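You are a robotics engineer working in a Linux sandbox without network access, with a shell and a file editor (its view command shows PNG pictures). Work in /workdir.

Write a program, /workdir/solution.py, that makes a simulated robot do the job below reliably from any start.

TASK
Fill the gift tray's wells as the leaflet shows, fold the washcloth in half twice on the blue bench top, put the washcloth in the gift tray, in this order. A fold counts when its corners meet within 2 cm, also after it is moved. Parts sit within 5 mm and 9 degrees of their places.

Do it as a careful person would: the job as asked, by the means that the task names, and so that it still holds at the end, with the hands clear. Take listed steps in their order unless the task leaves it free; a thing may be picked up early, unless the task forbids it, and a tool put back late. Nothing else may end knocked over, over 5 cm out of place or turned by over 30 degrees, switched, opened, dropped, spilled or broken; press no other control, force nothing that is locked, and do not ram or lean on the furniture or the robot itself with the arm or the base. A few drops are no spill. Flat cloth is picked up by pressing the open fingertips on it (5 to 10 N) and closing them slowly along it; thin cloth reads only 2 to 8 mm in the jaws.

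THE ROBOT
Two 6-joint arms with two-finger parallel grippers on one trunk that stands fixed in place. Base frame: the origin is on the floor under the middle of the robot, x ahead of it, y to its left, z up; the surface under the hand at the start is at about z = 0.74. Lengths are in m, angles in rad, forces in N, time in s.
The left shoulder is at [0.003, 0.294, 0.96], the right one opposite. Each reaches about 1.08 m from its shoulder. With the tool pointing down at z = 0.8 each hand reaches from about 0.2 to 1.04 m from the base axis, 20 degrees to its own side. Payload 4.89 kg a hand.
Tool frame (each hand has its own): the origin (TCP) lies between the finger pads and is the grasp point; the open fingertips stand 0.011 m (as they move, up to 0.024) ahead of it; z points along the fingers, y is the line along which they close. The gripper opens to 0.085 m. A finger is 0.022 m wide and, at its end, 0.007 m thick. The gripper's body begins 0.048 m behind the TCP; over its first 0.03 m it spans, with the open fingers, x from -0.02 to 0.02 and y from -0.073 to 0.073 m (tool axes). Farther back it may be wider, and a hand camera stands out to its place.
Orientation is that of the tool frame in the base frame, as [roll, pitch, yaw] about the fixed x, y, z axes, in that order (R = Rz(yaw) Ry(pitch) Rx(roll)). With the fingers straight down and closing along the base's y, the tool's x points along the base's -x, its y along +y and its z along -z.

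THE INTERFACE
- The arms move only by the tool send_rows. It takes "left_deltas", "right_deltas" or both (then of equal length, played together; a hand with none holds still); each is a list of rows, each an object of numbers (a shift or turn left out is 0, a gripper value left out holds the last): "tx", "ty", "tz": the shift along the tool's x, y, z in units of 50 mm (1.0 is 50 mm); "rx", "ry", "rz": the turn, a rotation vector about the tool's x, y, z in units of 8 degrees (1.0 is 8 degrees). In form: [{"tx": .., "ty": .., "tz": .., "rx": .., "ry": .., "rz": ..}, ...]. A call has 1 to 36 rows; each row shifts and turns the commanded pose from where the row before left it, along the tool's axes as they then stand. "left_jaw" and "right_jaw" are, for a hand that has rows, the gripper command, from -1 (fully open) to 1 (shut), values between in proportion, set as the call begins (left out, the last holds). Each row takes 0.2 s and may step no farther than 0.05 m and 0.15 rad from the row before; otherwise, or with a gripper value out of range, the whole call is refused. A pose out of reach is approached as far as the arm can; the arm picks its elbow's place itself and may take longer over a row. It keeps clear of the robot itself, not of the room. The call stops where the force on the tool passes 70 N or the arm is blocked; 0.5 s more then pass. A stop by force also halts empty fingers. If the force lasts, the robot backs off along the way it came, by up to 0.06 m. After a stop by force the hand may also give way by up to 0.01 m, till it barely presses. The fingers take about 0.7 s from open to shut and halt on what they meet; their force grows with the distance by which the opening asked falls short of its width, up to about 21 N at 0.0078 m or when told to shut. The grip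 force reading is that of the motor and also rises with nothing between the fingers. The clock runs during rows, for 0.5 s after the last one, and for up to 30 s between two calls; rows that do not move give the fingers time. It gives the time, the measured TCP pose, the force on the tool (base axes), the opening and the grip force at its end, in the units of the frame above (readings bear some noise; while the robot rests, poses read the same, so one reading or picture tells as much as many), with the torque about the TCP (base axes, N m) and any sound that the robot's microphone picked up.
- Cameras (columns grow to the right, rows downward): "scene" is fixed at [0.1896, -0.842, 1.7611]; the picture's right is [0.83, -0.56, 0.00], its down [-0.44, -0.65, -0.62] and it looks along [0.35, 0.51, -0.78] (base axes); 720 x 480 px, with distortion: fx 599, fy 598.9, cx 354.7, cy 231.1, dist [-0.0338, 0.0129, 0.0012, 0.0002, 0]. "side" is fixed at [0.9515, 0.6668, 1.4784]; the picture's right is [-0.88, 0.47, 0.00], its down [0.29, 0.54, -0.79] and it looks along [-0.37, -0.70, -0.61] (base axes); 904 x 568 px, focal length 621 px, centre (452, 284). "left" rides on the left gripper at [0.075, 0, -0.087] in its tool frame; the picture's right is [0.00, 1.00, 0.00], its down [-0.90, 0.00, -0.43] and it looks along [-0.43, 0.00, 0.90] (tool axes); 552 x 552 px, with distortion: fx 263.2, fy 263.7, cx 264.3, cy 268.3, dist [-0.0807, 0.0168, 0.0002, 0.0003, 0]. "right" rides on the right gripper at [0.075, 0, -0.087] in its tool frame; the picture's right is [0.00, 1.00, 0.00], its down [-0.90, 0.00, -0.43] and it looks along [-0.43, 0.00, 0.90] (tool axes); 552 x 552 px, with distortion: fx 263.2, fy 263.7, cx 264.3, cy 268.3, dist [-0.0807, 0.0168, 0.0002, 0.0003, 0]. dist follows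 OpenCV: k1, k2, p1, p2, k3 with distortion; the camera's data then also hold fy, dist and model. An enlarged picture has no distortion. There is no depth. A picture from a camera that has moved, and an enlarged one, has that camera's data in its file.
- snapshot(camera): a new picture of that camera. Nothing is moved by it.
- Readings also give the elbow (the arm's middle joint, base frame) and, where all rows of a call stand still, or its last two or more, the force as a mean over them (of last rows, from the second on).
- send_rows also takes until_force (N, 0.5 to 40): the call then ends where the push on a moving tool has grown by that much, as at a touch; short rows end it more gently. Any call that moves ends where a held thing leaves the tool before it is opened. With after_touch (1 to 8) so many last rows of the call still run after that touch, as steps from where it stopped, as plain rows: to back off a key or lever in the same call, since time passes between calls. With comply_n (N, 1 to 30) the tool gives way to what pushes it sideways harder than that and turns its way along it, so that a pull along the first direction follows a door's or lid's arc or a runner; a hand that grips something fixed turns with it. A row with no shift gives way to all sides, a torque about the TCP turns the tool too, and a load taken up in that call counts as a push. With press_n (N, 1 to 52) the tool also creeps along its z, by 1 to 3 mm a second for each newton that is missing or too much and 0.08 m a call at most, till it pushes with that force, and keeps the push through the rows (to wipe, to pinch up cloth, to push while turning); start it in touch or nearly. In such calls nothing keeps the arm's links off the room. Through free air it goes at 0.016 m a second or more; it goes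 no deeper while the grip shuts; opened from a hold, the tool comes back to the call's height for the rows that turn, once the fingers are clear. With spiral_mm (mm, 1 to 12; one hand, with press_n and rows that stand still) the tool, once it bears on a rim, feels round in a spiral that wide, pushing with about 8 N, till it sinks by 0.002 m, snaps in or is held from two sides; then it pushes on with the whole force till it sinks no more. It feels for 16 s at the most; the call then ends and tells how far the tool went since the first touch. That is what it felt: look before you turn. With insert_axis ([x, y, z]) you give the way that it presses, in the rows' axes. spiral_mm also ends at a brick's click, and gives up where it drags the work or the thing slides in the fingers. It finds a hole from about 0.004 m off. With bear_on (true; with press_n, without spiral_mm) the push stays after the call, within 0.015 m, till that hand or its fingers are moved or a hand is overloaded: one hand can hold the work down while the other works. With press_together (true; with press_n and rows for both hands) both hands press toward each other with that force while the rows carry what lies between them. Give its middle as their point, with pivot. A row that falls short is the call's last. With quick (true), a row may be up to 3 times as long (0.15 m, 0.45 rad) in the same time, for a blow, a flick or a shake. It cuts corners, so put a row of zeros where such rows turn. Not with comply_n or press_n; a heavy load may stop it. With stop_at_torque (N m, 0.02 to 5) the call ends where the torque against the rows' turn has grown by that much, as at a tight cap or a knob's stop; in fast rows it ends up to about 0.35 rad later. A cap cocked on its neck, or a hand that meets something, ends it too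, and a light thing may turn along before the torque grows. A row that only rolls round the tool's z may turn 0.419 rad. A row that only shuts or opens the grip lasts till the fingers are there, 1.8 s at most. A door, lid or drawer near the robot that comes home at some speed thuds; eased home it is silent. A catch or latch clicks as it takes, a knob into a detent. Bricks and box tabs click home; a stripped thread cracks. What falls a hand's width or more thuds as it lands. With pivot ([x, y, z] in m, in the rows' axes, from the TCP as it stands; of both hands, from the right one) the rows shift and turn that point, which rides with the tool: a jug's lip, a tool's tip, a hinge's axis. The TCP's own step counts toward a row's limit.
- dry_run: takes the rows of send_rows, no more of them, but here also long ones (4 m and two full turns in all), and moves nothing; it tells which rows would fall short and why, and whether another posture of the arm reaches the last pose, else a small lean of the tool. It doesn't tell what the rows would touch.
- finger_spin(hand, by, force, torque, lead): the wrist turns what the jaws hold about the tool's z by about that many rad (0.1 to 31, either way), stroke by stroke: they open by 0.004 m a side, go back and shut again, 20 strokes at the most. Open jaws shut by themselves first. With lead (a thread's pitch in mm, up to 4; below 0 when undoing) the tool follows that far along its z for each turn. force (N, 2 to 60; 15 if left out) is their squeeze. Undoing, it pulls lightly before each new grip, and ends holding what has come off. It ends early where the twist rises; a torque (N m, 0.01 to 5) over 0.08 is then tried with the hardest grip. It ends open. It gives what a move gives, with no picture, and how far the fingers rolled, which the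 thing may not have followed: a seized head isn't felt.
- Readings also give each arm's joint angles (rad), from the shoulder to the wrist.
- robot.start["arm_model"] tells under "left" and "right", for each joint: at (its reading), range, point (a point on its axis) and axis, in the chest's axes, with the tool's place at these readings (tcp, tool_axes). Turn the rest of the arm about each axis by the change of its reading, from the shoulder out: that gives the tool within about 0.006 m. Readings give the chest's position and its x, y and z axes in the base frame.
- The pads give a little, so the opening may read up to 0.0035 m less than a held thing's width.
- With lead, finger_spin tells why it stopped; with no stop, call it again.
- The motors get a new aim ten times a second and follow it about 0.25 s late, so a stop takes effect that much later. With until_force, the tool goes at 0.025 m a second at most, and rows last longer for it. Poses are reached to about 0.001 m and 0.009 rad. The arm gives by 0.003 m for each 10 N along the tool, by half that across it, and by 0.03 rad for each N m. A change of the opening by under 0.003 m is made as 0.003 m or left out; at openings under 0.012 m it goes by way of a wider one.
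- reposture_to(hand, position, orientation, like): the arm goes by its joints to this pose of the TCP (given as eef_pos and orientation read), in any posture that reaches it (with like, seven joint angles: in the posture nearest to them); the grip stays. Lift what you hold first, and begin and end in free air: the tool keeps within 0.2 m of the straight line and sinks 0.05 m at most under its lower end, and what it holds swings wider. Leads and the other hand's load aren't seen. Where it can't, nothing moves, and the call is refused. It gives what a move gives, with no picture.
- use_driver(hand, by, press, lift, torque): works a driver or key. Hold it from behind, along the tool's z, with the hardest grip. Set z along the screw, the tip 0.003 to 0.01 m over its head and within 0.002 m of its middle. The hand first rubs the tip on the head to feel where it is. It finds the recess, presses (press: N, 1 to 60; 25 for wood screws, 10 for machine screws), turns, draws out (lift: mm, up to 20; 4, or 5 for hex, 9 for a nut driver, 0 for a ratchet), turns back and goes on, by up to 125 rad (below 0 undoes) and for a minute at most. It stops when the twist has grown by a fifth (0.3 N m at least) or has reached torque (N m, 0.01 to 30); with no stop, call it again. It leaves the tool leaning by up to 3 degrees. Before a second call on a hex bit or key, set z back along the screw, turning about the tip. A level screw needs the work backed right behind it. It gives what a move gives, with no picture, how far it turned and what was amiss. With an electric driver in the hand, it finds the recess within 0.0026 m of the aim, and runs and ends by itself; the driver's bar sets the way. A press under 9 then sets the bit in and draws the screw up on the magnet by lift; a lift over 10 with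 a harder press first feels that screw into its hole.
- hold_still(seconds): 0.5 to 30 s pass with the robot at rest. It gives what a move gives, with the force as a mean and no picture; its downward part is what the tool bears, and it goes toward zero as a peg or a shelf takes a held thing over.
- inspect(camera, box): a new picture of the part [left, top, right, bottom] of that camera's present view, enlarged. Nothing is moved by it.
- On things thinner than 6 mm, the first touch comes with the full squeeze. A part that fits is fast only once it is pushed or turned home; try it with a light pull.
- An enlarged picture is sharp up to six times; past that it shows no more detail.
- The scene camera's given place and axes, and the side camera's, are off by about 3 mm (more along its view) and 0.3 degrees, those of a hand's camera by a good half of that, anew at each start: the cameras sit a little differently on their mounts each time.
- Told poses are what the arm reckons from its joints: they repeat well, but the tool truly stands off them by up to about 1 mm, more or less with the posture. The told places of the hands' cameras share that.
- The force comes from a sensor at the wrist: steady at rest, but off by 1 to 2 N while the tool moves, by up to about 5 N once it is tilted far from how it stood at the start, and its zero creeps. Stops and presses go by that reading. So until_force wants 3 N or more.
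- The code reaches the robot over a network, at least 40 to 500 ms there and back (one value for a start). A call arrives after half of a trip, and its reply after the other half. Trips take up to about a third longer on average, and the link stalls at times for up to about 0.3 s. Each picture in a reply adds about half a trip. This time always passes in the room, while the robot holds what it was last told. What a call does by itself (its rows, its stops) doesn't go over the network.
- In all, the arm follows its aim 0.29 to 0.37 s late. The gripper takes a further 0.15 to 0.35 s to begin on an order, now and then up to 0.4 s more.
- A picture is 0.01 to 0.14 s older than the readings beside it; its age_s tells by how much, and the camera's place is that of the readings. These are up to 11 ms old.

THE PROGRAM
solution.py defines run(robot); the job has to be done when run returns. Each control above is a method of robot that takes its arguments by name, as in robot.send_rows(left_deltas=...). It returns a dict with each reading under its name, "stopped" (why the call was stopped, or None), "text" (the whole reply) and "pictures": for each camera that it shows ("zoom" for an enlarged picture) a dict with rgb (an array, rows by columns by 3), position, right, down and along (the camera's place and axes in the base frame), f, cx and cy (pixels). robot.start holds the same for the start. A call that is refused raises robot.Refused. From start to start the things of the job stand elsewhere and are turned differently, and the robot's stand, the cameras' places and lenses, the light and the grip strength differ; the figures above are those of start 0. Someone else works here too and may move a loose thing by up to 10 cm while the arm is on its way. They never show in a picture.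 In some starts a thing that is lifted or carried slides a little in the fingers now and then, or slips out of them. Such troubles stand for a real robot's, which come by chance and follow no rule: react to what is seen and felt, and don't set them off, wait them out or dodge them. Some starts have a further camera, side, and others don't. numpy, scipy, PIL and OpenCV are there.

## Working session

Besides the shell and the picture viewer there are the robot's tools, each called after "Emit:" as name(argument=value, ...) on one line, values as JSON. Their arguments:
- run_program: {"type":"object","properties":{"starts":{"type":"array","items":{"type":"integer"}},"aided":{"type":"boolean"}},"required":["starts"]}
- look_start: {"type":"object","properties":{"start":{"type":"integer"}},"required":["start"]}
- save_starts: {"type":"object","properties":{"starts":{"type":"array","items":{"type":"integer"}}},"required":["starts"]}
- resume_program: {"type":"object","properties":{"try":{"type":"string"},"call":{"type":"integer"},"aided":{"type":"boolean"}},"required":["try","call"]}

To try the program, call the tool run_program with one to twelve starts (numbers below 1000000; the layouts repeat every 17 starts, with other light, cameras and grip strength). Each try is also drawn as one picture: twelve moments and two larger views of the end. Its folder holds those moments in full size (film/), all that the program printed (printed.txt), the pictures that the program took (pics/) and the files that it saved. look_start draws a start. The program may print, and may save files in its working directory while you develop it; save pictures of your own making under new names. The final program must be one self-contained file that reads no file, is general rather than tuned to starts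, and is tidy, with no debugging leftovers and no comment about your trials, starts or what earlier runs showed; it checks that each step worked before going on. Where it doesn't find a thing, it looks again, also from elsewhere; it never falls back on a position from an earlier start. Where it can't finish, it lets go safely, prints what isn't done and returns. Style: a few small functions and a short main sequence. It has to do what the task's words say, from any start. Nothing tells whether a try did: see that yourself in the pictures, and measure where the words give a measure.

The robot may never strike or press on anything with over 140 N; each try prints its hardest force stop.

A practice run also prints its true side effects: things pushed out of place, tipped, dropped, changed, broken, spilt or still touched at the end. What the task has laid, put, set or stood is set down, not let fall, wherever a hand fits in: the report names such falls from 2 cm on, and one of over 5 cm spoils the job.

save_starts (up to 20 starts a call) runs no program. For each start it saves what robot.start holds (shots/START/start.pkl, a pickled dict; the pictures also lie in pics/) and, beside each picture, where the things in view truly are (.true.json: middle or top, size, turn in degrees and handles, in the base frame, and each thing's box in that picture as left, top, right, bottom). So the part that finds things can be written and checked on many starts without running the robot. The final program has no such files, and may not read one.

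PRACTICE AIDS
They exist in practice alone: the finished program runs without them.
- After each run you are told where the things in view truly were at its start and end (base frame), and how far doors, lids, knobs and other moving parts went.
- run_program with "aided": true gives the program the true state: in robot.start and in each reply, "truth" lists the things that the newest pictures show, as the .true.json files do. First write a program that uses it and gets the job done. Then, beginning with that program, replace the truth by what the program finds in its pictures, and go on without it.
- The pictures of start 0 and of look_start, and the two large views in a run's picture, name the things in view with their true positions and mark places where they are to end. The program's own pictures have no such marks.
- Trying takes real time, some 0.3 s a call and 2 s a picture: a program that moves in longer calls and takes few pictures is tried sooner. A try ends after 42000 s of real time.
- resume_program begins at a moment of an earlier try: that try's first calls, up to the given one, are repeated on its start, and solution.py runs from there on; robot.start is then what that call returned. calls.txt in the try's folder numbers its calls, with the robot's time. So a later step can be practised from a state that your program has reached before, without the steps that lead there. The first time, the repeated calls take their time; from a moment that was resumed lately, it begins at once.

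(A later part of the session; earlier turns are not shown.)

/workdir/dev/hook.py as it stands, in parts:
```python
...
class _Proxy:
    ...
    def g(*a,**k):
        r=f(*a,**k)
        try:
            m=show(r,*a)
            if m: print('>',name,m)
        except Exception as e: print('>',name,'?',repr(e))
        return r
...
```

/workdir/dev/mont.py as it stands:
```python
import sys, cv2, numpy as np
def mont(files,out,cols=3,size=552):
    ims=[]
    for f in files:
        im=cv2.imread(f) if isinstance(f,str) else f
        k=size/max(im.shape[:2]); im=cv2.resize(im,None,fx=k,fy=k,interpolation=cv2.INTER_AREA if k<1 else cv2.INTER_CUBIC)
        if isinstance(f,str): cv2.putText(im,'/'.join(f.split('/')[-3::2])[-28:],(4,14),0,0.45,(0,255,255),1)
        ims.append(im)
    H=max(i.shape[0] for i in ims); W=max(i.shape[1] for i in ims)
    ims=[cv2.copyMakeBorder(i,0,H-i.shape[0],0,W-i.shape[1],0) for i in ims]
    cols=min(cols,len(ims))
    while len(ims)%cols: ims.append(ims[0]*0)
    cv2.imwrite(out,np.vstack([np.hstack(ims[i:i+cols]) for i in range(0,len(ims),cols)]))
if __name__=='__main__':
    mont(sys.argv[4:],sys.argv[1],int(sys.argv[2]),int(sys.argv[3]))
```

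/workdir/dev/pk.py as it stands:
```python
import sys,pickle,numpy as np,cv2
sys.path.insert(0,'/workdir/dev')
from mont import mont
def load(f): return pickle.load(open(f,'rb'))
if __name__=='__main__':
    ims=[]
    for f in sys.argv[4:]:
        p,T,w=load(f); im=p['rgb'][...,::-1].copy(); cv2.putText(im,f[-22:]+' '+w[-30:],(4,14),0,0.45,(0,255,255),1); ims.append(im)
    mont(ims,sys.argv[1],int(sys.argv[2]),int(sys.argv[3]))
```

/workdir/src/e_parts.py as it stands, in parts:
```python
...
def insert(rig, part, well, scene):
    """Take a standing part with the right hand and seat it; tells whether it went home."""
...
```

Emit:
run_program(starts=[205,224,242,263,282,300,321,324,343,361,382,402], aided=true)

```text
start 205: the program ran to its end; ended at 108 s after 62 calls; force stops 0; side effects: none; picture: runs/016_start205/film.png
truly, at the start (base frame, m): gift tray middle [0.78, -0.505, 0.756], turned -100.0 degrees; shampoo miniature middle [0.709, 0.177, 0.784], turned 104.0 degrees; cologne miniature middle [0.691, 0.349, 0.784], turned -42.0 degrees; lotion miniature middle [0.584, 0.061, 0.784], turned -156.0 degrees; bath salt jar middle [0.656, 0.1, 0.766], turned -91.0 degrees; face cream jar middle [0.538, 0.153, 0.766], turned -90.0 degrees; body scrub jar middle [0.904, 0.225, 0.766], turned 43.0 degrees; washcloth middle [0.71, -0.12, 0.743], its own corners [[0.546, -0.015, 0.743], [0.604, -0.284, 0.743], [0.876, -0.227, 0.743], [0.819, 0.045, 0.744]], 100% lying open; blue bench top top [0.83, -0.15, 0.74], turned 90.0 degrees; gift tray top [0.719, -0.494, 0.745], turned -100.0 degrees
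truly, at the end (base frame, m): gift tray middle [0.78, -0.505, 0.756], turned -100.0 degrees; shampoo miniature middle [0.709, 0.177, 0.784], turned 104.0 degrees; cologne miniature middle [0.691, 0.349, 0.784], turned -42.0 degrees; lotion miniature middle [0.584, 0.061, 0.784], turned -156.0 degrees; bath salt jar middle [0.656, 0.1, 0.766], turned -91.0 degrees; face cream jar middle [0.538, 0.153, 0.766], turned -90.0 degrees; body scrub jar middle [0.904, 0.225, 0.766], turned 43.0 degrees; washcloth middle [0.712, -0.495, 0.758], its own corners [[0.653, -0.542, 0.768], [0.64, -0.554, 0.748], [0.637, -0.553, 0.758], [0.639, -0.554, 0.764]], 25% lying open; blue bench top top [0.83, -0.15, 0.74], turned 90.0 degrees; gift tray top [0.719, -0.494, 0.745], turned -100.0 degrees

start 224: the program ran to its end; ended at 111 s after 63 calls; force stops 0; side effects: none; picture: runs/016_start224/film.png
truly, at the start (base frame, m): gift tray middle [0.762, -0.426, 0.756], turned 42.0 degrees; shampoo miniature middle [0.946, 0.25, 0.784], turned 91.0 degrees; cologne miniature middle [0.695, 0.367, 0.784], turned -143.0 degrees; lotion miniature middle [0.68, 0.201, 0.784], turned 59.0 degrees; bath salt jar middle [0.617, 0.42, 0.766], turned 10.0 degrees; face cream jar middle [0.741, 0.289, 0.766], turned -21.0 degrees; body scrub jar middle [0.883, 0.451, 0.766], turned 89.0 degrees; washcloth middle [0.746, 0.0, 0.743], its own corners [[0.593, 0.12, 0.743], [0.626, -0.153, 0.743], [0.901, -0.121, 0.743], [0.869, 0.154, 0.744]], 100% lying open; blue bench top top [0.88, 0.0, 0.74], turned 90.0 degrees; gift tray top [0.804, -0.472, 0.745], turned 42.0 degrees
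truly, at the end (base frame, m): gift tray middle [0.762, -0.426, 0.756], turned 42.0 degrees; shampoo miniature middle [0.946, 0.25, 0.784], turned 91.0 degrees; cologne miniature middle [0.695, 0.367, 0.784], turned -143.0 degrees; lotion miniature middle [0.68, 0.201, 0.784], turned 59.0 degrees; bath salt jar middle [0.617, 0.42, 0.766], turned 10.0 degrees; face cream jar middle [0.741, 0.289, 0.766], turned -21.0 degrees; body scrub jar middle [0.883, 0.451, 0.766], turned 89.0 degrees; washcloth middle [0.799, -0.468, 0.757], its own corners [[0.717, -0.465, 0.768], [0.707, -0.47, 0.748], [0.707, -0.473, 0.757], [0.704, -0.471, 0.763]], 26% lying open; blue bench top top [0.88, 0.0, 0.74], turned 90.0 degrees; gift tray top [0.804, -0.472, 0.745], turned 42.0 degrees

start 242: the program ran to its end; ended at 119 s after 63 calls; force stops 0; side effects: none; picture: runs/016_start242/film.png
truly, at the start (base frame, m): gift tray middle [0.746, -0.436, 0.756], turned -83.0 degrees; shampoo miniature middle [0.529, 0.299, 0.784], turned -137.0 degrees; cologne miniature middle [0.714, 0.324, 0.784], turned 45.0 degrees; lotion miniature middle [0.57, 0.429, 0.784], turned -84.0 degrees; bath salt jar middle [0.608, 0.308, 0.766], turned -20.0 degrees; face cream jar middle [0.708, 0.516, 0.766], turned -34.0 degrees; body scrub jar middle [0.58, 0.492, 0.766], turned -85.0 degrees; washcloth middle [0.697, 0.028, 0.743], its own corners [[0.564, 0.17, 0.743], [0.554, -0.105, 0.743], [0.831, -0.116, 0.743], [0.843, 0.161, 0.744]], 100% lying open; blue bench top top [0.83, 0.05, 0.74], turned 90.0 degrees; gift tray top [0.684, -0.443, 0.745], turned -83.0 degrees
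truly, at the end (base frame, m): gift tray middle [0.746, -0.436, 0.756], turned -83.0 degrees; shampoo miniature middle [0.529, 0.299, 0.784], turned -137.0 degrees; cologne miniature middle [0.714, 0.324, 0.784], turned 45.0 degrees; lotion miniature middle [0.57, 0.429, 0.784], turned -84.0 degrees; bath salt jar middle [0.608, 0.308, 0.766], turned -20.0 degrees; face cream jar middle [0.708, 0.516, 0.766], turned -34.0 degrees; body scrub jar middle [0.58, 0.492, 0.766], turned -85.0 degrees; washcloth middle [0.675, -0.446, 0.757], its own corners [[0.635, -0.508, 0.765], [0.626, -0.525, 0.748], [0.622, -0.526, 0.758], [0.624, -0.525, 0.763]], 26% lying open; blue bench top top [0.83, 0.05, 0.74], turned 90.0 degrees; gift tray top [0.684, -0.443, 0.745], turned -83.0 degrees

start 263: the program ran to its end; ended at 13 s after 10 calls; force stops 0; side effects: none; picture: runs/016_start263/film.png
truly, at the start (base frame, m): gift tray middle [0.706, -0.44, 0.756], turned -43.0 degrees; shampoo miniature middle [0.738, 0.401, 0.784], turned 89.0 degrees; cologne miniature middle [0.535, 0.064, 0.784], turned 117.0 degrees; lotion miniature middle [0.666, 0.13, 0.784], turned -119.0 degrees; bath salt jar middle [0.576, 0.144, 0.766], turned -24.0 degrees; face cream jar middle [0.71, 0.213, 0.766], turned 80.0 degrees; body scrub jar middle [0.569, 0.242, 0.766], turned -158.0 degrees; washcloth middle [0.71, -0.096, 0.743], its own corners [[0.534, -0.012, 0.743], [0.626, -0.272, 0.743], [0.888, -0.181, 0.743], [0.797, 0.082, 0.744]], 100% lying open; blue bench top top [0.83, -0.1, 0.74], turned 90.0 degrees; gift tray top [0.664, -0.486, 0.745], turned -43.0 degrees
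truly, at the end (base frame, m): gift tray middle [0.706, -0.44, 0.756], turned -43.0 degrees; shampoo miniature middle [0.738, 0.401, 0.784], turned 89.0 degrees; cologne miniature middle [0.535, 0.064, 0.784], turned 117.0 degrees; lotion miniature middle [0.666, 0.13, 0.784], turned -119.0 degrees; bath salt jar middle [0.576, 0.144, 0.766], turned -24.0 degrees; face cream jar middle [0.71, 0.213, 0.766], turned 80.0 degrees; body scrub jar middle [0.569, 0.242, 0.766], turned -158.0 degrees; washcloth middle [0.71, -0.096, 0.743], its own corners [[0.534, -0.012, 0.743], [0.626, -0.272, 0.743], [0.888, -0.181, 0.743], [0.797, 0.082, 0.744]], 100% lying open; blue bench top top [0.83, -0.1, 0.74], turned 90.0 degrees; gift tray top [0.664, -0.486, 0.745], turned -43.0 degrees

start 282: the program ran to its end; ended at 115 s after 64 calls; force stops 0; side effects: none; picture: runs/016_start282/film.png
truly, at the start (base frame, m): gift tray middle [0.587, -0.38, 0.756], turned -8.0 degrees; shampoo miniature middle [0.877, 0.333, 0.784], turned -30.0 degrees; cologne miniature middle [0.728, 0.356, 0.784], turned -122.0 degrees; lotion miniature middle [0.518, 0.384, 0.784], turned 87.0 degrees; bath salt jar middle [0.816, 0.424, 0.766], turned -155.0 degrees; face cream jar middle [0.683, 0.494, 0.766], turned 22.0 degrees; body scrub jar middle [0.673, 0.246, 0.766], turned -43.0 degrees; washcloth middle [0.598, -0.007, 0.743], its own corners [[0.433, 0.096, 0.743], [0.495, -0.172, 0.743], [0.766, -0.111, 0.743], [0.704, 0.16, 0.744]], 100% lying open; blue bench top top [0.73, 0.0, 0.74], turned 90.0 degrees; gift tray top [0.578, -0.442, 0.745], turned -8.0 degrees; leaflet middle [0.883, 0.017, 0.873], turned -89.0 degrees
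truly, at the end (base frame, m): gift tray middle [0.587, -0.38, 0.756], turned -8.0 degrees; shampoo miniature middle [0.877, 0.333, 0.784], turned -30.0 degrees; cologne miniature middle [0.728, 0.356, 0.784], turned -122.0 degrees; lotion miniature middle [0.518, 0.384, 0.784], turned 87.0 degrees; bath salt jar middle [0.816, 0.424, 0.766], turned -155.0 degrees; face cream jar middle [0.683, 0.494, 0.766], turned 22.0 degrees; body scrub jar middle [0.673, 0.246, 0.766], turned -43.0 degrees; washcloth middle [0.577, -0.448, 0.761], its own corners [[0.63, -0.502, 0.766], [0.638, -0.503, 0.748], [0.639, -0.522, 0.755], [0.638, -0.52, 0.761]], 24% lying open; blue bench top top [0.73, 0.0, 0.74], turned 90.0 degrees; gift tray top [0.578, -0.442, 0.745], turned -8.0 degrees

start 300: the program ran to its end; ended at 117 s after 64 calls; force stops 0; side effects: none; picture: runs/016_start300/film.png
truly, at the start (base frame, m): gift tray middle [0.814, -0.359, 0.756], turned -53.0 degrees; shampoo miniature middle [0.696, 0.26, 0.784], turned -87.0 degrees; cologne miniature middle [0.802, 0.494, 0.784], turned 107.0 degrees; lotion miniature middle [0.642, 0.313, 0.784], turned 68.0 degrees; bath salt jar middle [0.851, 0.314, 0.766], turned -19.0 degrees; face cream jar middle [0.774, 0.28, 0.766], turned 162.0 degrees; body scrub jar middle [0.886, 0.389, 0.766], turned 17.0 degrees; washcloth middle [0.713, 0.058, 0.743], its own corners [[0.559, 0.177, 0.743], [0.593, -0.096, 0.743], [0.869, -0.063, 0.743], [0.836, 0.213, 0.744]], 100% lying open; blue bench top top [0.88, 0.05, 0.74], turned 90.0 degrees; gift tray top [0.765, -0.397, 0.745], turned -53.0 degrees
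truly, at the end (base frame, m): gift tray middle [0.814, -0.359, 0.756], turned -53.0 degrees; shampoo miniature middle [0.696, 0.26, 0.784], turned -87.0 degrees; cologne miniature middle [0.802, 0.494, 0.784], turned 107.0 degrees; lotion miniature middle [0.642, 0.313, 0.784], turned 68.0 degrees; bath salt jar middle [0.851, 0.314, 0.766], turned -19.0 degrees; face cream jar middle [0.774, 0.28, 0.766], turned 162.0 degrees; body scrub jar middle [0.886, 0.389, 0.766], turned 17.0 degrees; washcloth middle [0.765, -0.407, 0.759], its own corners [[0.761, -0.482, 0.767], [0.748, -0.491, 0.748], [0.759, -0.499, 0.757], [0.761, -0.5, 0.763]], 25% lying open; blue bench top top [0.88, 0.05, 0.74], turned 90.0 degrees; gift tray top [0.765, -0.397, 0.745], turned -53.0 degrees

start 321: the program ran to its end; ended at 124 s after 64 calls; force stops 0; side effects: none; picture: runs/016_start321/film.png
truly, at the start (base frame, m): gift tray middle [0.805, -0.43, 0.756], turned 172.0 degrees; shampoo miniature middle [0.689, 0.249, 0.784], turned -13.0 degrees; cologne miniature middle [0.76, 0.185, 0.784], turned -43.0 degrees; lotion miniature middle [0.72, 0.352, 0.784], turned -45.0 degrees; bath salt jar middle [0.59, 0.273, 0.766], turned -119.0 degrees; face cream jar middle [0.944, 0.354, 0.766], turned 53.0 degrees; body scrub jar middle [0.634, 0.34, 0.766], turned -2.0 degrees; washcloth middle [0.76, -0.02, 0.743], its own corners [[0.596, 0.085, 0.743], [0.654, -0.184, 0.743], [0.926, -0.127, 0.743], [0.869, 0.145, 0.744]], 100% lying open; blue bench top top [0.88, -0.05, 0.74], turned 90.0 degrees; gift tray top [0.814, -0.368, 0.745], turned 172.0 degrees
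truly, at the end (base frame, m): gift tray middle [0.805, -0.43, 0.756], turned 172.0 degrees; shampoo miniature middle [0.689, 0.249, 0.784], turned -13.0 degrees; cologne miniature middle [0.76, 0.185, 0.784], turned -43.0 degrees; lotion miniature middle [0.72, 0.352, 0.784], turned -45.0 degrees; bath salt jar middle [0.59, 0.273, 0.766], turned -119.0 degrees; face cream jar middle [0.944, 0.354, 0.766], turned 53.0 degrees; body scrub jar middle [0.634, 0.34, 0.766], turned -2.0 degrees; washcloth middle [0.833, -0.377, 0.767], its own corners [[0.868, -0.444, 0.767], [0.88, -0.44, 0.748], [0.88, -0.443, 0.754], [0.878, -0.447, 0.759]], 21% lying open; blue bench top top [0.88, -0.05, 0.74], turned 90.0 degrees; gift tray top [0.814, -0.368, 0.745], turned 172.0 degrees

start 324: the program ran to its end; ended at 136 s after 64 calls; force stops 0; side effects: none; picture: runs/016_start324/film.png
truly, at the start (base frame, m): gift tray middle [0.78, -0.505, 0.756], turned -100.0 degrees; shampoo miniature middle [0.709, 0.177, 0.784], turned 104.0 degrees; cologne miniature middle [0.691, 0.349, 0.784], turned -42.0 degrees; lotion miniature middle [0.584, 0.061, 0.784], turned -156.0 degrees; bath salt jar middle [0.656, 0.1, 0.766], turned -91.0 degrees; face cream jar middle [0.538, 0.153, 0.766], turned -90.0 degrees; body scrub jar middle [0.904, 0.225, 0.766], turned 43.0 degrees; washcloth middle [0.71, -0.12, 0.743], its own corners [[0.546, -0.015, 0.743], [0.604, -0.284, 0.743], [0.876, -0.227, 0.743], [0.819, 0.045, 0.744]], 100% lying open; blue bench top top [0.83, -0.15, 0.74], turned 90.0 degrees; gift tray top [0.719, -0.494, 0.745], turned -100.0 degrees
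truly, at the end (base frame, m): gift tray middle [0.78, -0.505, 0.756], turned -100.0 degrees; shampoo miniature middle [0.709, 0.177, 0.784], turned 104.0 degrees; cologne miniature middle [0.691, 0.349, 0.784], turned -42.0 degrees; lotion miniature middle [0.584, 0.061, 0.784], turned -156.0 degrees; bath salt jar middle [0.656, 0.1, 0.766], turned -91.0 degrees; face cream jar middle [0.538, 0.153, 0.766], turned -90.0 degrees; body scrub jar middle [0.904, 0.225, 0.766], turned 43.0 degrees; washcloth middle [0.718, -0.492, 0.766], its own corners [[0.643, -0.512, 0.775], [0.643, -0.515, 0.748], [0.644, -0.519, 0.753], [0.639, -0.521, 0.758]], 19% lying open; blue bench top top [0.83, -0.15, 0.74], turned 90.0 degrees; gift tray top [0.719, -0.494, 0.745], turned -100.0 degrees

start 343: the program ran to its end; ended at 140 s after 63 calls; force stops 0; side effects: none; picture: runs/016_start343/film.png
truly, at the start (base frame, m): gift tray middle [0.762, -0.425, 0.756], turned 42.0 degrees; shampoo miniature middle [0.946, 0.25, 0.784], turned 91.0 degrees; cologne miniature middle [0.695, 0.367, 0.784], turned -143.0 degrees; lotion miniature middle [0.68, 0.201, 0.784], turned 59.0 degrees; bath salt jar middle [0.616, 0.421, 0.766], turned 10.0 degrees; face cream jar middle [0.741, 0.29, 0.766], turned -21.0 degrees; body scrub jar middle [0.883, 0.452, 0.766], turned 89.0 degrees; washcloth middle [0.746, 0.0, 0.743], its own corners [[0.593, 0.12, 0.743], [0.626, -0.153, 0.743], [0.901, -0.121, 0.743], [0.869, 0.155, 0.744]], 100% lying open; blue bench top top [0.88, 0.0, 0.74], turned 90.0 degrees; gift tray top [0.804, -0.471, 0.745], turned 42.0 degrees
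truly, at the end (base frame, m): gift tray middle [0.762, -0.425, 0.756], turned 42.0 degrees; shampoo miniature middle [0.946, 0.25, 0.784], turned 91.0 degrees; cologne miniature middle [0.695, 0.367, 0.784], turned -143.0 degrees; lotion miniature middle [0.68, 0.201, 0.784], turned 59.0 degrees; bath salt jar middle [0.616, 0.421, 0.766], turned 10.0 degrees; face cream jar middle [0.741, 0.29, 0.766], turned -21.0 degrees; body scrub jar middle [0.883, 0.452, 0.766], turned 89.0 degrees; washcloth middle [0.801, -0.47, 0.761], its own corners [[0.722, -0.46, 0.768], [0.712, -0.476, 0.748], [0.711, -0.475, 0.756], [0.708, -0.47, 0.762]], 24% lying open; blue bench top top [0.88, 0.0, 0.74], turned 90.0 degrees; gift tray top [0.804, -0.471, 0.745], turned 42.0 degrees

start 361: the program ran to its end; ended at 141 s after 77 calls; force stops 0; side effects: none; picture: runs/016_start361/film.png
truly, at the start (base frame, m): gift tray middle [0.747, -0.436, 0.756], turned -83.0 degrees; shampoo miniature middle [0.529, 0.3, 0.784], turned -137.0 degrees; cologne miniature middle [0.714, 0.325, 0.784], turned 45.0 degrees; lotion miniature middle [0.569, 0.429, 0.784], turned -84.0 degrees; bath salt jar middle [0.608, 0.309, 0.766], turned -20.0 degrees; face cream jar middle [0.708, 0.516, 0.766], turned -34.0 degrees; body scrub jar middle [0.579, 0.492, 0.766], turned -85.0 degrees; washcloth middle [0.697, 0.028, 0.743], its own corners [[0.564, 0.171, 0.743], [0.554, -0.104, 0.743], [0.832, -0.116, 0.743], [0.843, 0.162, 0.744]], 100% lying open; blue bench top top [0.83, 0.05, 0.74], turned 90.0 degrees; gift tray top [0.685, -0.443, 0.745], turned -83.0 degrees
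truly, at the end (base frame, m): gift tray middle [0.747, -0.436, 0.756], turned -83.0 degrees; shampoo miniature middle [0.529, 0.3, 0.784], turned -137.0 degrees; cologne miniature middle [0.714, 0.325, 0.784], turned 45.0 degrees; lotion miniature middle [0.569, 0.429, 0.784], turned -84.0 degrees; bath salt jar middle [0.608, 0.309, 0.766], turned -20.0 degrees; face cream jar middle [0.708, 0.516, 0.766], turned -34.0 degrees; body scrub jar middle [0.579, 0.492, 0.766], turned -85.0 degrees; washcloth middle [0.678, -0.435, 0.758], its own corners [[0.618, -0.493, 0.765], [0.628, -0.51, 0.748], [0.624, -0.509, 0.756], [0.616, -0.502, 0.759]], 26% lying open; blue bench top top [0.83, 0.05, 0.74], turned 90.0 degrees; gift tray top [0.685, -0.443, 0.745], turned -83.0 degrees

start 382: the program ran to its end; ended at 121 s after 64 calls; force stops 0; side effects: none; picture: runs/016_start382/film.png
truly, at the start (base frame, m): gift tray middle [0.706, -0.44, 0.756], turned -43.0 degrees; shampoo miniature middle [0.738, 0.401, 0.784], turned 89.0 degrees; cologne miniature middle [0.535, 0.064, 0.784], turned 117.0 degrees; lotion miniature middle [0.666, 0.13, 0.784], turned -119.0 degrees; bath salt jar middle [0.576, 0.144, 0.766], turned -24.0 degrees; face cream jar middle [0.71, 0.213, 0.766], turned 80.0 degrees; body scrub jar middle [0.569, 0.242, 0.766], turned -158.0 degrees; washcloth middle [0.71, -0.096, 0.743], its own corners [[0.534, -0.012, 0.743], [0.626, -0.272, 0.743], [0.888, -0.181, 0.743], [0.797, 0.082, 0.744]], 100% lying open; blue bench top top [0.83, -0.1, 0.74], turned 90.0 degrees; gift tray top [0.664, -0.486, 0.745], turned -43.0 degrees
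truly, at the end (base frame, m): gift tray middle [0.706, -0.44, 0.756], turned -43.0 degrees; shampoo miniature middle [0.738, 0.401, 0.784], turned 89.0 degrees; cologne miniature middle [0.535, 0.064, 0.784], turned 117.0 degrees; lotion miniature middle [0.666, 0.13, 0.784], turned -119.0 degrees; bath salt jar middle [0.576, 0.144, 0.766], turned -24.0 degrees; face cream jar middle [0.71, 0.213, 0.766], turned 80.0 degrees; body scrub jar middle [0.569, 0.242, 0.766], turned -158.0 degrees; washcloth middle [0.661, -0.492, 0.76], its own corners [[0.668, -0.569, 0.766], [0.675, -0.582, 0.748], [0.675, -0.585, 0.757], [0.674, -0.585, 0.763]], 25% lying open; blue bench top top [0.83, -0.1, 0.74], turned 90.0 degrees; gift tray top [0.664, -0.486, 0.745], turned -43.0 degrees

start 402: the program ran to its end; ended at 115 s after 64 calls; force stops 0; side effects: none; picture: runs/016_start402/film.png
truly, at the start (base frame, m): gift tray middle [0.814, -0.359, 0.756], turned -53.0 degrees; shampoo miniature middle [0.696, 0.26, 0.784], turned -87.0 degrees; cologne miniature middle [0.802, 0.494, 0.784], turned 107.0 degrees; lotion miniature middle [0.642, 0.313, 0.784], turned 68.0 degrees; bath salt jar middle [0.851, 0.314, 0.766], turned -19.0 degrees; face cream jar middle [0.774, 0.28, 0.766], turned 162.0 degrees; body scrub jar middle [0.886, 0.389, 0.766], turned 17.0 degrees; washcloth middle [0.713, 0.058, 0.743], its own corners [[0.559, 0.177, 0.743], [0.593, -0.096, 0.743], [0.869, -0.063, 0.743], [0.836, 0.213, 0.744]], 100% lying open; blue bench top top [0.88, 0.05, 0.74], turned 90.0 degrees; gift tray top [0.765, -0.397, 0.745], turned -53.0 degrees
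truly, at the end (base frame, m): gift tray middle [0.814, -0.359, 0.756], turned -53.0 degrees; shampoo miniature middle [0.696, 0.26, 0.784], turned -87.0 degrees; cologne miniature middle [0.802, 0.494, 0.784], turned 107.0 degrees; lotion miniature middle [0.642, 0.313, 0.784], turned 68.0 degrees; bath salt jar middle [0.851, 0.314, 0.766], turned -19.0 degrees; face cream jar middle [0.774, 0.28, 0.766], turned 162.0 degrees; body scrub jar middle [0.886, 0.389, 0.766], turned 17.0 degrees; washcloth middle [0.773, -0.41, 0.763], its own corners [[0.753, -0.484, 0.77], [0.757, -0.495, 0.748], [0.755, -0.495, 0.755], [0.755, -0.496, 0.761]], 22% lying open; blue bench top top [0.88, 0.05, 0.74], turned 90.0 degrees; gift tray top [0.765, -0.397, 0.745], turned -53.0 degrees
```

```bash
cd /workdir && cat > dev/cs.py <<'E'
import sys,re,ast,glob,numpy as np
for f in sorted(glob.glob('/workdir/runs/%s_start*'%sys.argv[1]),key=lambda f:int(f.split('start')[-1])):
    L=open(f+'/log.txt').read().split('\n'); o=[]; S=''
    for l in L:
        if l.startswith('     cloth'): S=l.split()[-3:]
        if l.startswith('> pinch'): o.append('P'+l.split(' ',3)[3]+('' if 'True' in l else 'X'))
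        if l.startswith('> find_cloth') and 'true' in l:
            sz=ast.literal_eval(l[l.index('size')+5:l.index('true')]); C=np.array(ast.literal_eval(l[l.index('true')+5:]))
            if min(sz)>200: continue
            if max(sz)>200: o.append('F1 %.0f %.0f'%(np.linalg.norm(C[0]-C[3]),np.linalg.norm(C[1]-C[2])))
            else: o.append('[%.0fx%.0f %s S%s top%s]'%(*sz,' '.join('%d,%d'%tuple(np.round(C[i]-C[1])) for i in (2,3,0)),S[2],S[0][3:]))
        if l.startswith(('Not done','Traceback')) or 'STOP' in l: o.append(l[:80])
    s=int(f.split('start')[-1]); print(s,'v%d'%(s//17%12),' '.join(o))
E
python3 dev/cs.py 016; cat runs/016_start263/log.txt | cut -c1-200
```

```text
205 v0 P[4.0, 4.4] F1 22 7 P[10.4] [138x140 -3,-6 -2,-9 11,3 S17 top72] P[19.2] [145x138 -3,1 -1,0 12,13 S19 top8]
224 v1 P[4.0, 5.3] F1 15 11 P[10.5] [135x139 4,-9 0,-7 5,2 S11 top7] P[16.7] [142x141 2,-2 -2,-3 4,10 S14 top75]
242 v2 P[4.0, 3.6] F1 22 6 P[8.8] [138x140 -3,-6 -2,-6 12,7 S20 top73] P[15.6] [144x142 -4,0 -2,0 12,15 S22 top77]
263 v3 Not done: can't find the tray
282 v4 P[4.3, 4.3] F1 26 9 P[10.8] [139x140 -3,-8 -4,-8 13,0 S19 top71] P[19.2] [138x143 3,-19 1,-17 -8,0 S22 top83]
300 v5 P[5.9, 4.0] F1 23 11 P[9.5] [135x140 2,-8 1,-10 13,2 S17 top7] P[17.3] [141x137 2,-13 3,-15 16,-2 S18 top82]
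321 v6 P[5.6, 4.0] F1 12 10 P[9.6] [135x140 2,-8 0,-7 2,3 S11 top68] P[20.5] [118x143 0,-3 -1,-7 -11,-6 S13 top96]
324 v7 P[5.1, 3.5] F1 13 10 P[8.9] [137x140 3,-7 -2,-7 1,6 S13 top7] P[18.4] [146x103 2,-4 -2,-7 -1,3 S10 top96]
343 v8 P[5.3, 5.3] F1 12 9 P[9.2] [137x139 3,-6 -4,-4 0,7 S14 top69] P[16.0] [136x142 0,1 1,7 18,5 S19 top83]
361 v9 P[4.0, 6.1] F1 13 10 P[9.7] [136x138 2,-7 -4,-3 1,3 S10 top7] P[65.5]X [136x137 2,-8 -4,-2 -1,6 S14 top71] P[19.1] [143x140 -4,1 -11,9 -8,18 S20 top77]
382 v10 P[7.3, 4.5] F1 21 9 P[11.5] [136x139 -1,-7 -1,-7 9,3 S14 top69] P[22.4] [140x139 2,-2 1,-3 -14,5 S17 top84]
402 v11 P[4.0, 3.6] F1 13 9 P[9.2] [136x139 2,-7 -1,-6 3,5 S12 top68] P[16.8] [142x118 -2,1 -2,0 3,11 S12 top88]
  1 2 calibrate/survey 6 l [0.5998, 0.2701, 1.2001] g85.2 F[0, 0, 0] r [0.6001, -0.38, 1.2001] g85.2 F[0, 1, -1] 
  2 snapshot calibrate/survey
  3 snapshot calibrate/survey
  4 5 calibrate/survey 5 l [0.5, 0.4204, 1.2001] g85.2 F[0, 0, 0] r [0.4995, -0.2299, 1.1996] g85.2 F[0, 0, -1] 
  5 snapshot calibrate/survey
  6 snapshot calibrate/survey
  7 8 calibrate/survey 8 l [0.6601, 0.1194, 1.1995] g85.2 F[-1, 0, 0] r [0.6617, -0.53, 1.1986] g85.2 F[0, 2, -1] 
  8 snapshot calibrate/survey
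  9 snapshot calibrate/survey
Not done: can't find the tray
  10 13  11 l [0.5197, 0.5599, 1.1472] g85.2 F[0, -1, 0] r [0.5199, -0.5602, 1.15] g85.2 F[1, 0, 0] 
```

```bash
cd /workdir && cat > dev/cl.py <<'E'
"""print cloth corners in the frame of the first measured outline, per call"""
import sys,re,ast,numpy as np
a,b=sys.argv[1].split(':')
for f in sys.argv[2:]:
    print('==',f); L=open('/workdir/runs/'+f+'/log.txt').read().split('\n'); on=False; last=''
    for l in L:
        if l.startswith('> find_cloth') and not on and 'None' not in l:
            o=np.array(ast.literal_eval(l[13:l.index(']')+1])); y=np.radians(float(l.split('yaw ')[1].split()[0])); R=np.array([[np.cos(y),-np.sin(y)],[np.sin(y),np.cos(y)]])
        if re.match(r'\s+\d+ \d+ ',l):
            last=l; on=on or a in l
            if on and b and b in l: break
        elif on and l.startswith('     cloth'):
            C=np.array(ast.literal_eval(l[l.index('[['):l.index(']]')+2]),float); C[:,:2]=(C[:,:2]-o)@R; C[:,2]-=740
            w=last.split(); H=[]
            for m in re.finditer(r' ([lr]) (\[[^]]*\]) g(\S+) F(\[[^]]*\])',last):
                p=np.array(ast.literal_eval(m[2]))*1e3; H.append('%s(%.0f %.0f %.0f) g%s F%s'%(m[1],*((p[:2]-o)@R),p[2]-740,m[3],m[4].replace(' ','')))
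            print(w[0],w[1],w[2].split('/')[-1],*H,'|',*['(%.0f %.0f %.0f)'%tuple(c) for c in C],l.split()[-3][3:])
        elif on and l.startswith(('> find_cloth','> pinch','Not')): print(l[:150])
E
python3 dev/cl.py fold_toward:fold_to_the 016_start205 016_start282 016_start324 015_start1
```

```text
== 016_start205
15 24 touch_down l(126 107 173) g29.6 F[-1,0,0] r(124 -105 176) g29.6 F[0,0,0] | (-140 139 3) (-139 -136 3) (139 -137 3) (140 141 4) 48
16 26 touch_down l(122 106 32) g29.6 F[0,0,0] r(124 -107 32) g29.6 F[0,0,0] | (-140 139 3) (-139 -136 3) (139 -137 3) (140 141 4) 48
18 28 touch_down l(123 105 27) g29.6 F[-1,1,7] r(124 -107 26) g30.0 F[-1,0,7] | (-140 139 3) (-139 -136 3) (139 -137 3) (140 141 3) 48
19 30 pinch l(122 105 28) g14.8 F[1,0,7] r(124 -107 27) g12.3 F[-2,0,7] | (-131 141 3) (-131 -136 3) (134 -136 4) (139 138 3) 55
20 32 pinch l(122 105 28) g4.0 F[0,1,8] r(124 -107 26) g4.4 F[-1,0,7] | (-126 140 3) (-125 -139 3) (130 -136 3) (140 131 3) 56
> pinch True [4.0, 4.4]
21 36 swing_over l(-65 99 82) g4.0 F[0,0,0] r(-64 -114 82) g4.0 F[1,1,1] | (-127 140 3) (-125 -139 3) (-51 -143 63) (-36 123 53) 11
22 37 swing_over l(-114 97 45) g4.0 F[0,0,1] r(-113 -115 44) g4.0 F[1,1,2] | (-127 140 3) (-126 -138 3) (-96 -144 28) (-81 121 19) 75
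23 39 swing_over l(-114 97 45) g30.0 F[0,0,1] r(-114 -115 44) g30.0 F[1,0,2] | (-127 140 4) (-126 -138 3) (-116 -143 35) (-83 115 32) 75
24 41 swing_over l(-168 94 172) g30.0 F[0,0,0] r(-168 -118 172) g30.0 F[0,0,1] | (-127 140 3) (-126 -138 3) (-127 -146 18) (-146 128 6) 58
25 45 measure_cloth l(-47 708 412) g30.0 F[0,0,0] r(-41 -3 340) g30.0 F[0,0,0] | (-127 140 3) (-126 -138 3) (-127 -146 18) (-146 128 6) 58
> find_cloth [649.8, -138.9] yaw 15.2 size [137.7, 280.9] true [[-55.3, 146.5], [-69.6, -131.4], [-70.5, -138.4], [-74.7, 136.3]]
== 016_start282
15 24 touch_down l(123 104 176) g30.4 F[0,0,0] r(123 -105 175) g30.4 F[0,0,0] | (-138 138 3) (-138 -137 3) (140 -139 3) (141 139 4) 48
16 26 touch_down l(123 106 32) g30.4 F[0,0,1] r(124 -106 32) g30.4 F[0,0,0] | (-138 138 3) (-138 -137 3) (140 -139 3) (141 139 4) 48
18 28 touch_down l(123 106 27) g30.4 F[-1,0,7] r(124 -106 27) g30.8 F[-1,0,6] | (-138 138 3) (-138 -137 3) (140 -139 3) (141 139 3) 48
19 30 pinch l(124 106 29) g14.0 F[-1,0,7] r(124 -106 28) g13.2 F[-1,0,8] | (-128 140 3) (-130 -138 3) (135 -138 4) (141 136 3) 55
20 33 pinch l(124 106 29) g4.3 F[-1,0,7] r(125 -106 28) g4.3 F[-1,0,6] | (-121 140 3) (-124 -137 3) (132 -137 4) (142 129 3) 56
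> pinch True [4.3, 4.3]
21 36 swing_over l(-65 98 81) g4.1 F[1,-1,1] r(-65 -114 81) g4.1 F[1,1,0] | (-122 140 3) (-124 -137 3) (-50 -146 62) (-35 119 52) 1
22 38 swing_over l(-113 96 45) g4.1 F[1,-1,1] r(-114 -115 45) g4.1 F[1,0,0] | (-122 140 3) (-126 -137 3) (-96 -146 28) (-79 117 19) 74
23 39 swing_over l(-113 96 45) g30.0 F[1,-1,1] r(-114 -115 45) g30.0 F[1,0,0] | (-122 140 4) (-125 -137 3) (-116 -145 34) (-80 110 33) 74
24 42 swing_over l(-168 94 172) g30.0 F[1,0,0] r(-168 -118 172) g30.0 F[1,0,0] | (-122 141 3) (-127 -138 3) (-126 -146 19) (-144 127 8) 59
25 45 measure_cloth l(51 571 409) g30.0 F[0,0,0] r(-40 -5 340) g30.0 F[0,0,0] | (-122 141 3) (-127 -138 3) (-126 -146 19) (-144 127 8) 59
> find_cloth [538.1, -24.9] yaw 15.3 size [137.4, 281.8] true [[-53.1, 147.2], [-69.3, -131.5], [-68.6, -140.0], [-75.5, 133.6]]
== 016_start324
15 28 touch_down l(122 105 176) g30.5 F[-1,0,0] r(125 -107 174) g30.5 F[0,0,1] | (-140 138 3) (-139 -137 3) (139 -138 3) (139 140 4) 48
16 31 touch_down l(124 107 33) g30.5 F[-1,0,0] r(123 -106 33) g30.5 F[0,0,1] | (-140 138 3) (-139 -137 3) (139 -138 3) (139 140 4) 48
18 34 touch_down l(124 107 27) g30.5 F[-2,0,7] r(124 -105 26) g30.5 F[-1,0,6] | (-140 138 3) (-139 -137 3) (139 -138 3) (139 140 3) 48
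19 36 pinch l(125 107 28) g12.7 F[-1,-1,7] r(124 -106 26) g12.7 F[0,2,7] | (-130 138 3) (-129 -140 3) (134 -138 4) (139 137 4) 55
20 42 pinch l(125 107 28) g5.1 F[0,-1,6] r(124 -106 26) g3.5 F[-1,0,7] | (-126 139 3) (-125 -138 3) (130 -137 4) (134 136 3) 56
> pinch True [5.1, 3.5]
21 46 swing_over l(-64 99 80) g5.1 F[0,0,-1] r(-65 -114 81) g3.5 F[0,2,0] | (-126 139 3) (-125 -138 3) (-51 -145 62) (-47 131 62) 1
22 48 swing_over l(-114 97 45) g5.1 F[0,0,-1] r(-113 -116 45) g3.5 F[0,2,-1] | (-126 139 3) (-135 -138 3) (-96 -147 27) (-94 129 29) 77
23 50 swing_over l(-114 97 45) g30.0 F[0,0,-1] r(-113 -117 45) g29.7 F[1,2,-1] | (-126 139 4) (-135 -138 3) (-119 -143 40) (-120 127 36) 8
24 52 swing_over l(-169 93 171) g30.0 F[0,0,-1] r(-168 -118 171) g29.7 F[0,1,-1] | (-125 140 3) (-135 -138 3) (-130 -146 17) (-133 129 15) 58
25 56 measure_cloth l(-49 707 408) g30.0 F[-1,0,0] r(-41 -4 340) g29.7 F[0,0,0] | (-125 140 3) (-135 -138 3) (-130 -146 17) (-133 129 15) 58
> find_cloth [652.1, -139.8] yaw 10.8 size [134.2, 282.1] true [[-66.2, 144.8], [-70.3, -133.4], [-64.7, -141.6], [-73.3, 133.9]]
== 015_start1
15 23 touch_down l(123 105 173) g30.4 F[0,0,0] r(124 -106 176) g30.4 F[0,0,0] | (-138 138 3) (-138 -137 3) (140 -138 3) (141 140 4) 48
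16 26 touch_down l(124 107 32) g30.4 F[0,0,1] r(124 -105 31) g30.4 F[0,0,0] | (-138 138 3) (-138 -137 3) (140 -138 3) (141 140 4) 48
18 28 touch_down l(124 107 26) g30.4 F[-2,0,7] r(124 -105 26) g30.4 F[-2,0,6] | (-137 137 3) (-138 -137 3) (140 -138 3) (141 140 3) 48
19 29 pinch l(124 107 27) g14.8 F[-1,0,8] r(124 -105 27) g14.1 F[1,1,7] | (-130 137 3) (-128 -141 3) (134 -138 4) (140 138 4) 55
20 35 pinch l(124 107 27) g4.2 F[1,-1,7] r(124 -105 27) g5.7 F[-1,0,7] | (-124 138 3) (-124 -139 3) (131 -137 5) (135 136 3) 56
> pinch True [4.2, 5.7]
21 38 swing_over l(-66 100 81) g3.4 F[0,0,-1] r(-66 -113 82) g5.7 F[2,2,-1] | (-124 138 3) (-124 -139 3) (-51 -145 64) (-48 131 64) 12
23 40 swing_over l(-116 97 45) g3.4 F[-1,0,-1] r(-116 -114 45) g5.7 F[3,2,0] | (-125 138 3) (-131 -140 3) (-98 -147 28) (-95 129 29) 77
24 42 swing_over l(-116 97 46) g30.0 F[-1,0,-1] r(-116 -114 45) g30.4 F[2,2,0] | (-125 138 4) (-131 -139 3) (-120 -145 34) (-121 126 40) 8
25 44 swing_over l(-171 94 172) g29.6 F[0,0,-1] r(-171 -117 172) g30.4 F[1,0,-1] | (-125 139 3) (-131 -140 3) (-128 -147 18) (-135 129 14) 58
26 48 measure_cloth l(-46 706 409) g29.6 F[0,0,-1] r(-40 -4 341) g30.4 F[0,0,0] | (-125 139 3) (-131 -140 3) (-128 -147 18) (-135 129 14) 58
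> find_cloth [650.7, -139.2] yaw 12.2 size [135.1, 280.7] true [[-62.5, 144.7], [-69.6, -134.1], [-67.0, -140.8], [-72.9, 134.6]]
```

```bash
cd /workdir && ls runs | sed 's/_start.*//' | uniq -c | tr '\n' ' '; cat dev/folds.py; for r in 004 005 006 007; do echo "== $r"; for d in runs/${r}_start*; do [ -f $d/log.txt ] && head -1 $d/log.txt | cut -c1-150; done; done
```

```text
      1 002       1 003       1 004       1 005       2 006       6 007      10 008      10 009       6 010      12 011      12 012      12 013       6 014       8 015      12 016 import os, sys
def pinch(b,P,R,G,force=7,zs=0.772,steps=(0.02,0.0)):
    b.go2({h:[(at(P[h],0.86),R[h]),(at(P[h],zs),R[h])] for h in P},jaws={h:G for h in P})
    b.jaw({h:G for h in P},n=5,press_n=force)
    for g in steps:
        b.jaw({h:g for h in P},n=2,press_n=force)
    print('gap',*[round(b.last[h+'_finger_gap']*1e3,1) for h in P],end=' ')
def local(b,tag,c,u,v,o,quiet=0):
    b.note(b.r.dry_run(left_deltas=[{'tx':0.0}]))
    C=cloth(b)[o]; t=b.thing('washcloth')
    if quiet: return
    D=C[:,None]-C[None]; r=C[0]
    print(tag,' '.join('(%.0f %.0f %.0f)'%((p-r)@u*1e3,(p-r)@v*1e3,(p[2]-r[2])*1e3) for p in C[1:]),'S %.0f'%(np.linalg.norm(D[...,:2],axis=2).max()*1e3),'top',t['top_z'],t['lies_open'])
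def fold1(b,G=.03,d=.014,ins=.03,land=.025,skew=0.01,lean=0.6,zend=0.02):
    C=cloth(b); o,u,v,yaw=frame(C); nr,fr,fl,nl=C[o]; c=C.mean(0)
    R={'left':down(yaw-np.pi/2),'right':down(yaw+np.pi/2)}
    P={'left':fl-d*u-ins*v,'right':fr-d*u+ins*v}
    pinch(b,P,R,G,steps=(G*0.55,0.0))
    nr,fr,fl,nl=cloth(b)[o]
    S={h:b.pose(h)[0]-0.024*UP for h in P}
    T={'left':nl-(ins+skew)*v+land*u,'right':nr+(ins-skew)*v+land*u}
    def pose(h,s,z,l):
        Q=Rot.from_rotvec(-v*l).as_matrix()@R[h]
        tip=S[h]+(T[h]-S[h])*[1,1,0]*s+UP*z
        return tip-0.024*Q[:,2],Q
    way=[(0.05,0.03,0),(0.25,0.07,0.15*lean),(0.53,0.085,0.5*lean),(0.8,0.06,0.85*lean),(1,zend,lean)]
    b.go2({h:[pose(h,*w) for w in way] for h in P},step=0.02)
    b.jaw({h:G for h in P})
    b.go2({h:[pose(h,1.25,0.045,lean),pose(h,1.25,0.15,0.3)] for h in P},step=0.03); local(b,'FOLD1',c,u,v,o)
    b.go2({'left':[([0.55,0.45,1.0],down(-1.57))],'right':[([0.68,0.0,0.92],down(0))]})
    return c,u,v,o,yaw
def fold2(b,c,u,v,o,yaw,G=0.05,d=0.025,mid=0.055,force=10,land=0.031,top=0.065):
    h='right'
    nr,fr,fl,nl=cloth(b)[o]
    R=down(yaw)
    P=nl+mid*u-d*v
    pinch(b,{h:P},{h:R},G,force,zs=0.776,steps=(G*0.6,0.0))
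    local(b,'',c,u,v,o,1)
    S=b.pose(h)[0]-0.024*UP
    nr,fr,fl,nl=cloth(b)[o]
    T=nr+mid*u+land*v
    def pose(s,z,lean):
        Q=Rot.from_rotvec(u*lean).as_matrix()@R
        tip=S+(T-S)*[1,1,0]*s+UP*z
        return tip-0.024*Q[:,2],Q
    b.go(h,*[pose(*w) for w in [(0.05,0.03,0),(0.25,top*.8,0.1),(0.5,top,0.3),(0.78,top*.75,0.5)]],step=0.02); local(b,'',c,u,v,o,1)
    T=cloth(b)[o][0]+mid*u+land*v
    b.go(h,pose(1,0.025,0.6),step=0.015)
    b.jaw({h:G})
    b.go(h,pose(1.3,0.06,0.6),pose(1.3,0.15,0.3),step=0.03); local(b,'FOLD2',c,u,v,o)
def spread(b,tag):
    b.note(b.r.dry_run(left_deltas=[{'tx':0.0}])); C=cloth(b); 
    D=C[:,None]-C[None]
    print(tag,'flat %.0f 3d %.0f'%(np.linalg.norm(D[...,:2],axis=2).max()*1e3,np.linalg.norm(D,axis=2).max()*1e3),b.thing('washcloth')['top_z'],b.thing('washcloth')['centre'])
== 004
== 005
== 006
== 007
({'G': 0.03, 'd': 0.022, 'ins': 0.045, 'land': 0.032}, {'mid': 0.05}, {'G': 0.06, 'turn': 1.57, 'off': (0, 0)}) 1798871441.649994
({'G': 0.03, 'd': 0.035, 'ins': 0.045, 'land': 0.045}, {'d': 0.04, 'land': 0.06}, {'G': 0.085, 'turn': 0, 'off': (0, 0)}) 1798871443.0990682
({'G': 0.03, 'd': 0.022, 'ins': 0.02, 'land': 0.032}, {}, {'G': 0.06, 'turn': 0, 'off': (0, 0)}) 1798871443.974073
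({'G': 0.03, 'd': 0.013, 'ins': 0.02, 'land': 0.025}, {'d': 0.02, 'land': 0.04}, {'G': 0.085, 'turn': 1.57, 'off': (0, 0)}) 1798871444.857118
({'G': 0.04, 'd': 0.028, 'ins': 0.035, 'land': 0.043}, {'G': 0.05, 'd': 0.035, 'land': 0.06}, {'G': 0.06, 'turn': 0, 'off': (-0.025, -0.02)}) 17988714
({'G': 0.03, 'd': 0.013, 'ins': 0.045, 'land': 0.025}, {'G': 0.05, 'd': 0.025, 'land': 0.05}, {'G': 0.06, 'turn': -0.785, 'off': (0, 0)}) 1798871444.6
```

```bash
cd /workdir && python3 - <<'E'
import sys; sys.path.insert(0,'dev')
from pk import load
import cv2,glob
from mont import mont
ims=[]
for f in ['runs/015_start10/p022.pkl','runs/015_start10/p017.pkl']:
    p=load(f)[0]; ims.append(p['rgb'][130:430,120:420,::-1].copy())
for s in (205,):
    for f in sorted(glob.glob(f'runs/016_start{s}/p*.pkl'))[2:4]:
        p=load(f)[0]; ims.append(p['rgb'][...,::-1].copy())
mont(ims,'dev/m.png',2,700)
E
```

```text
(no output)
```

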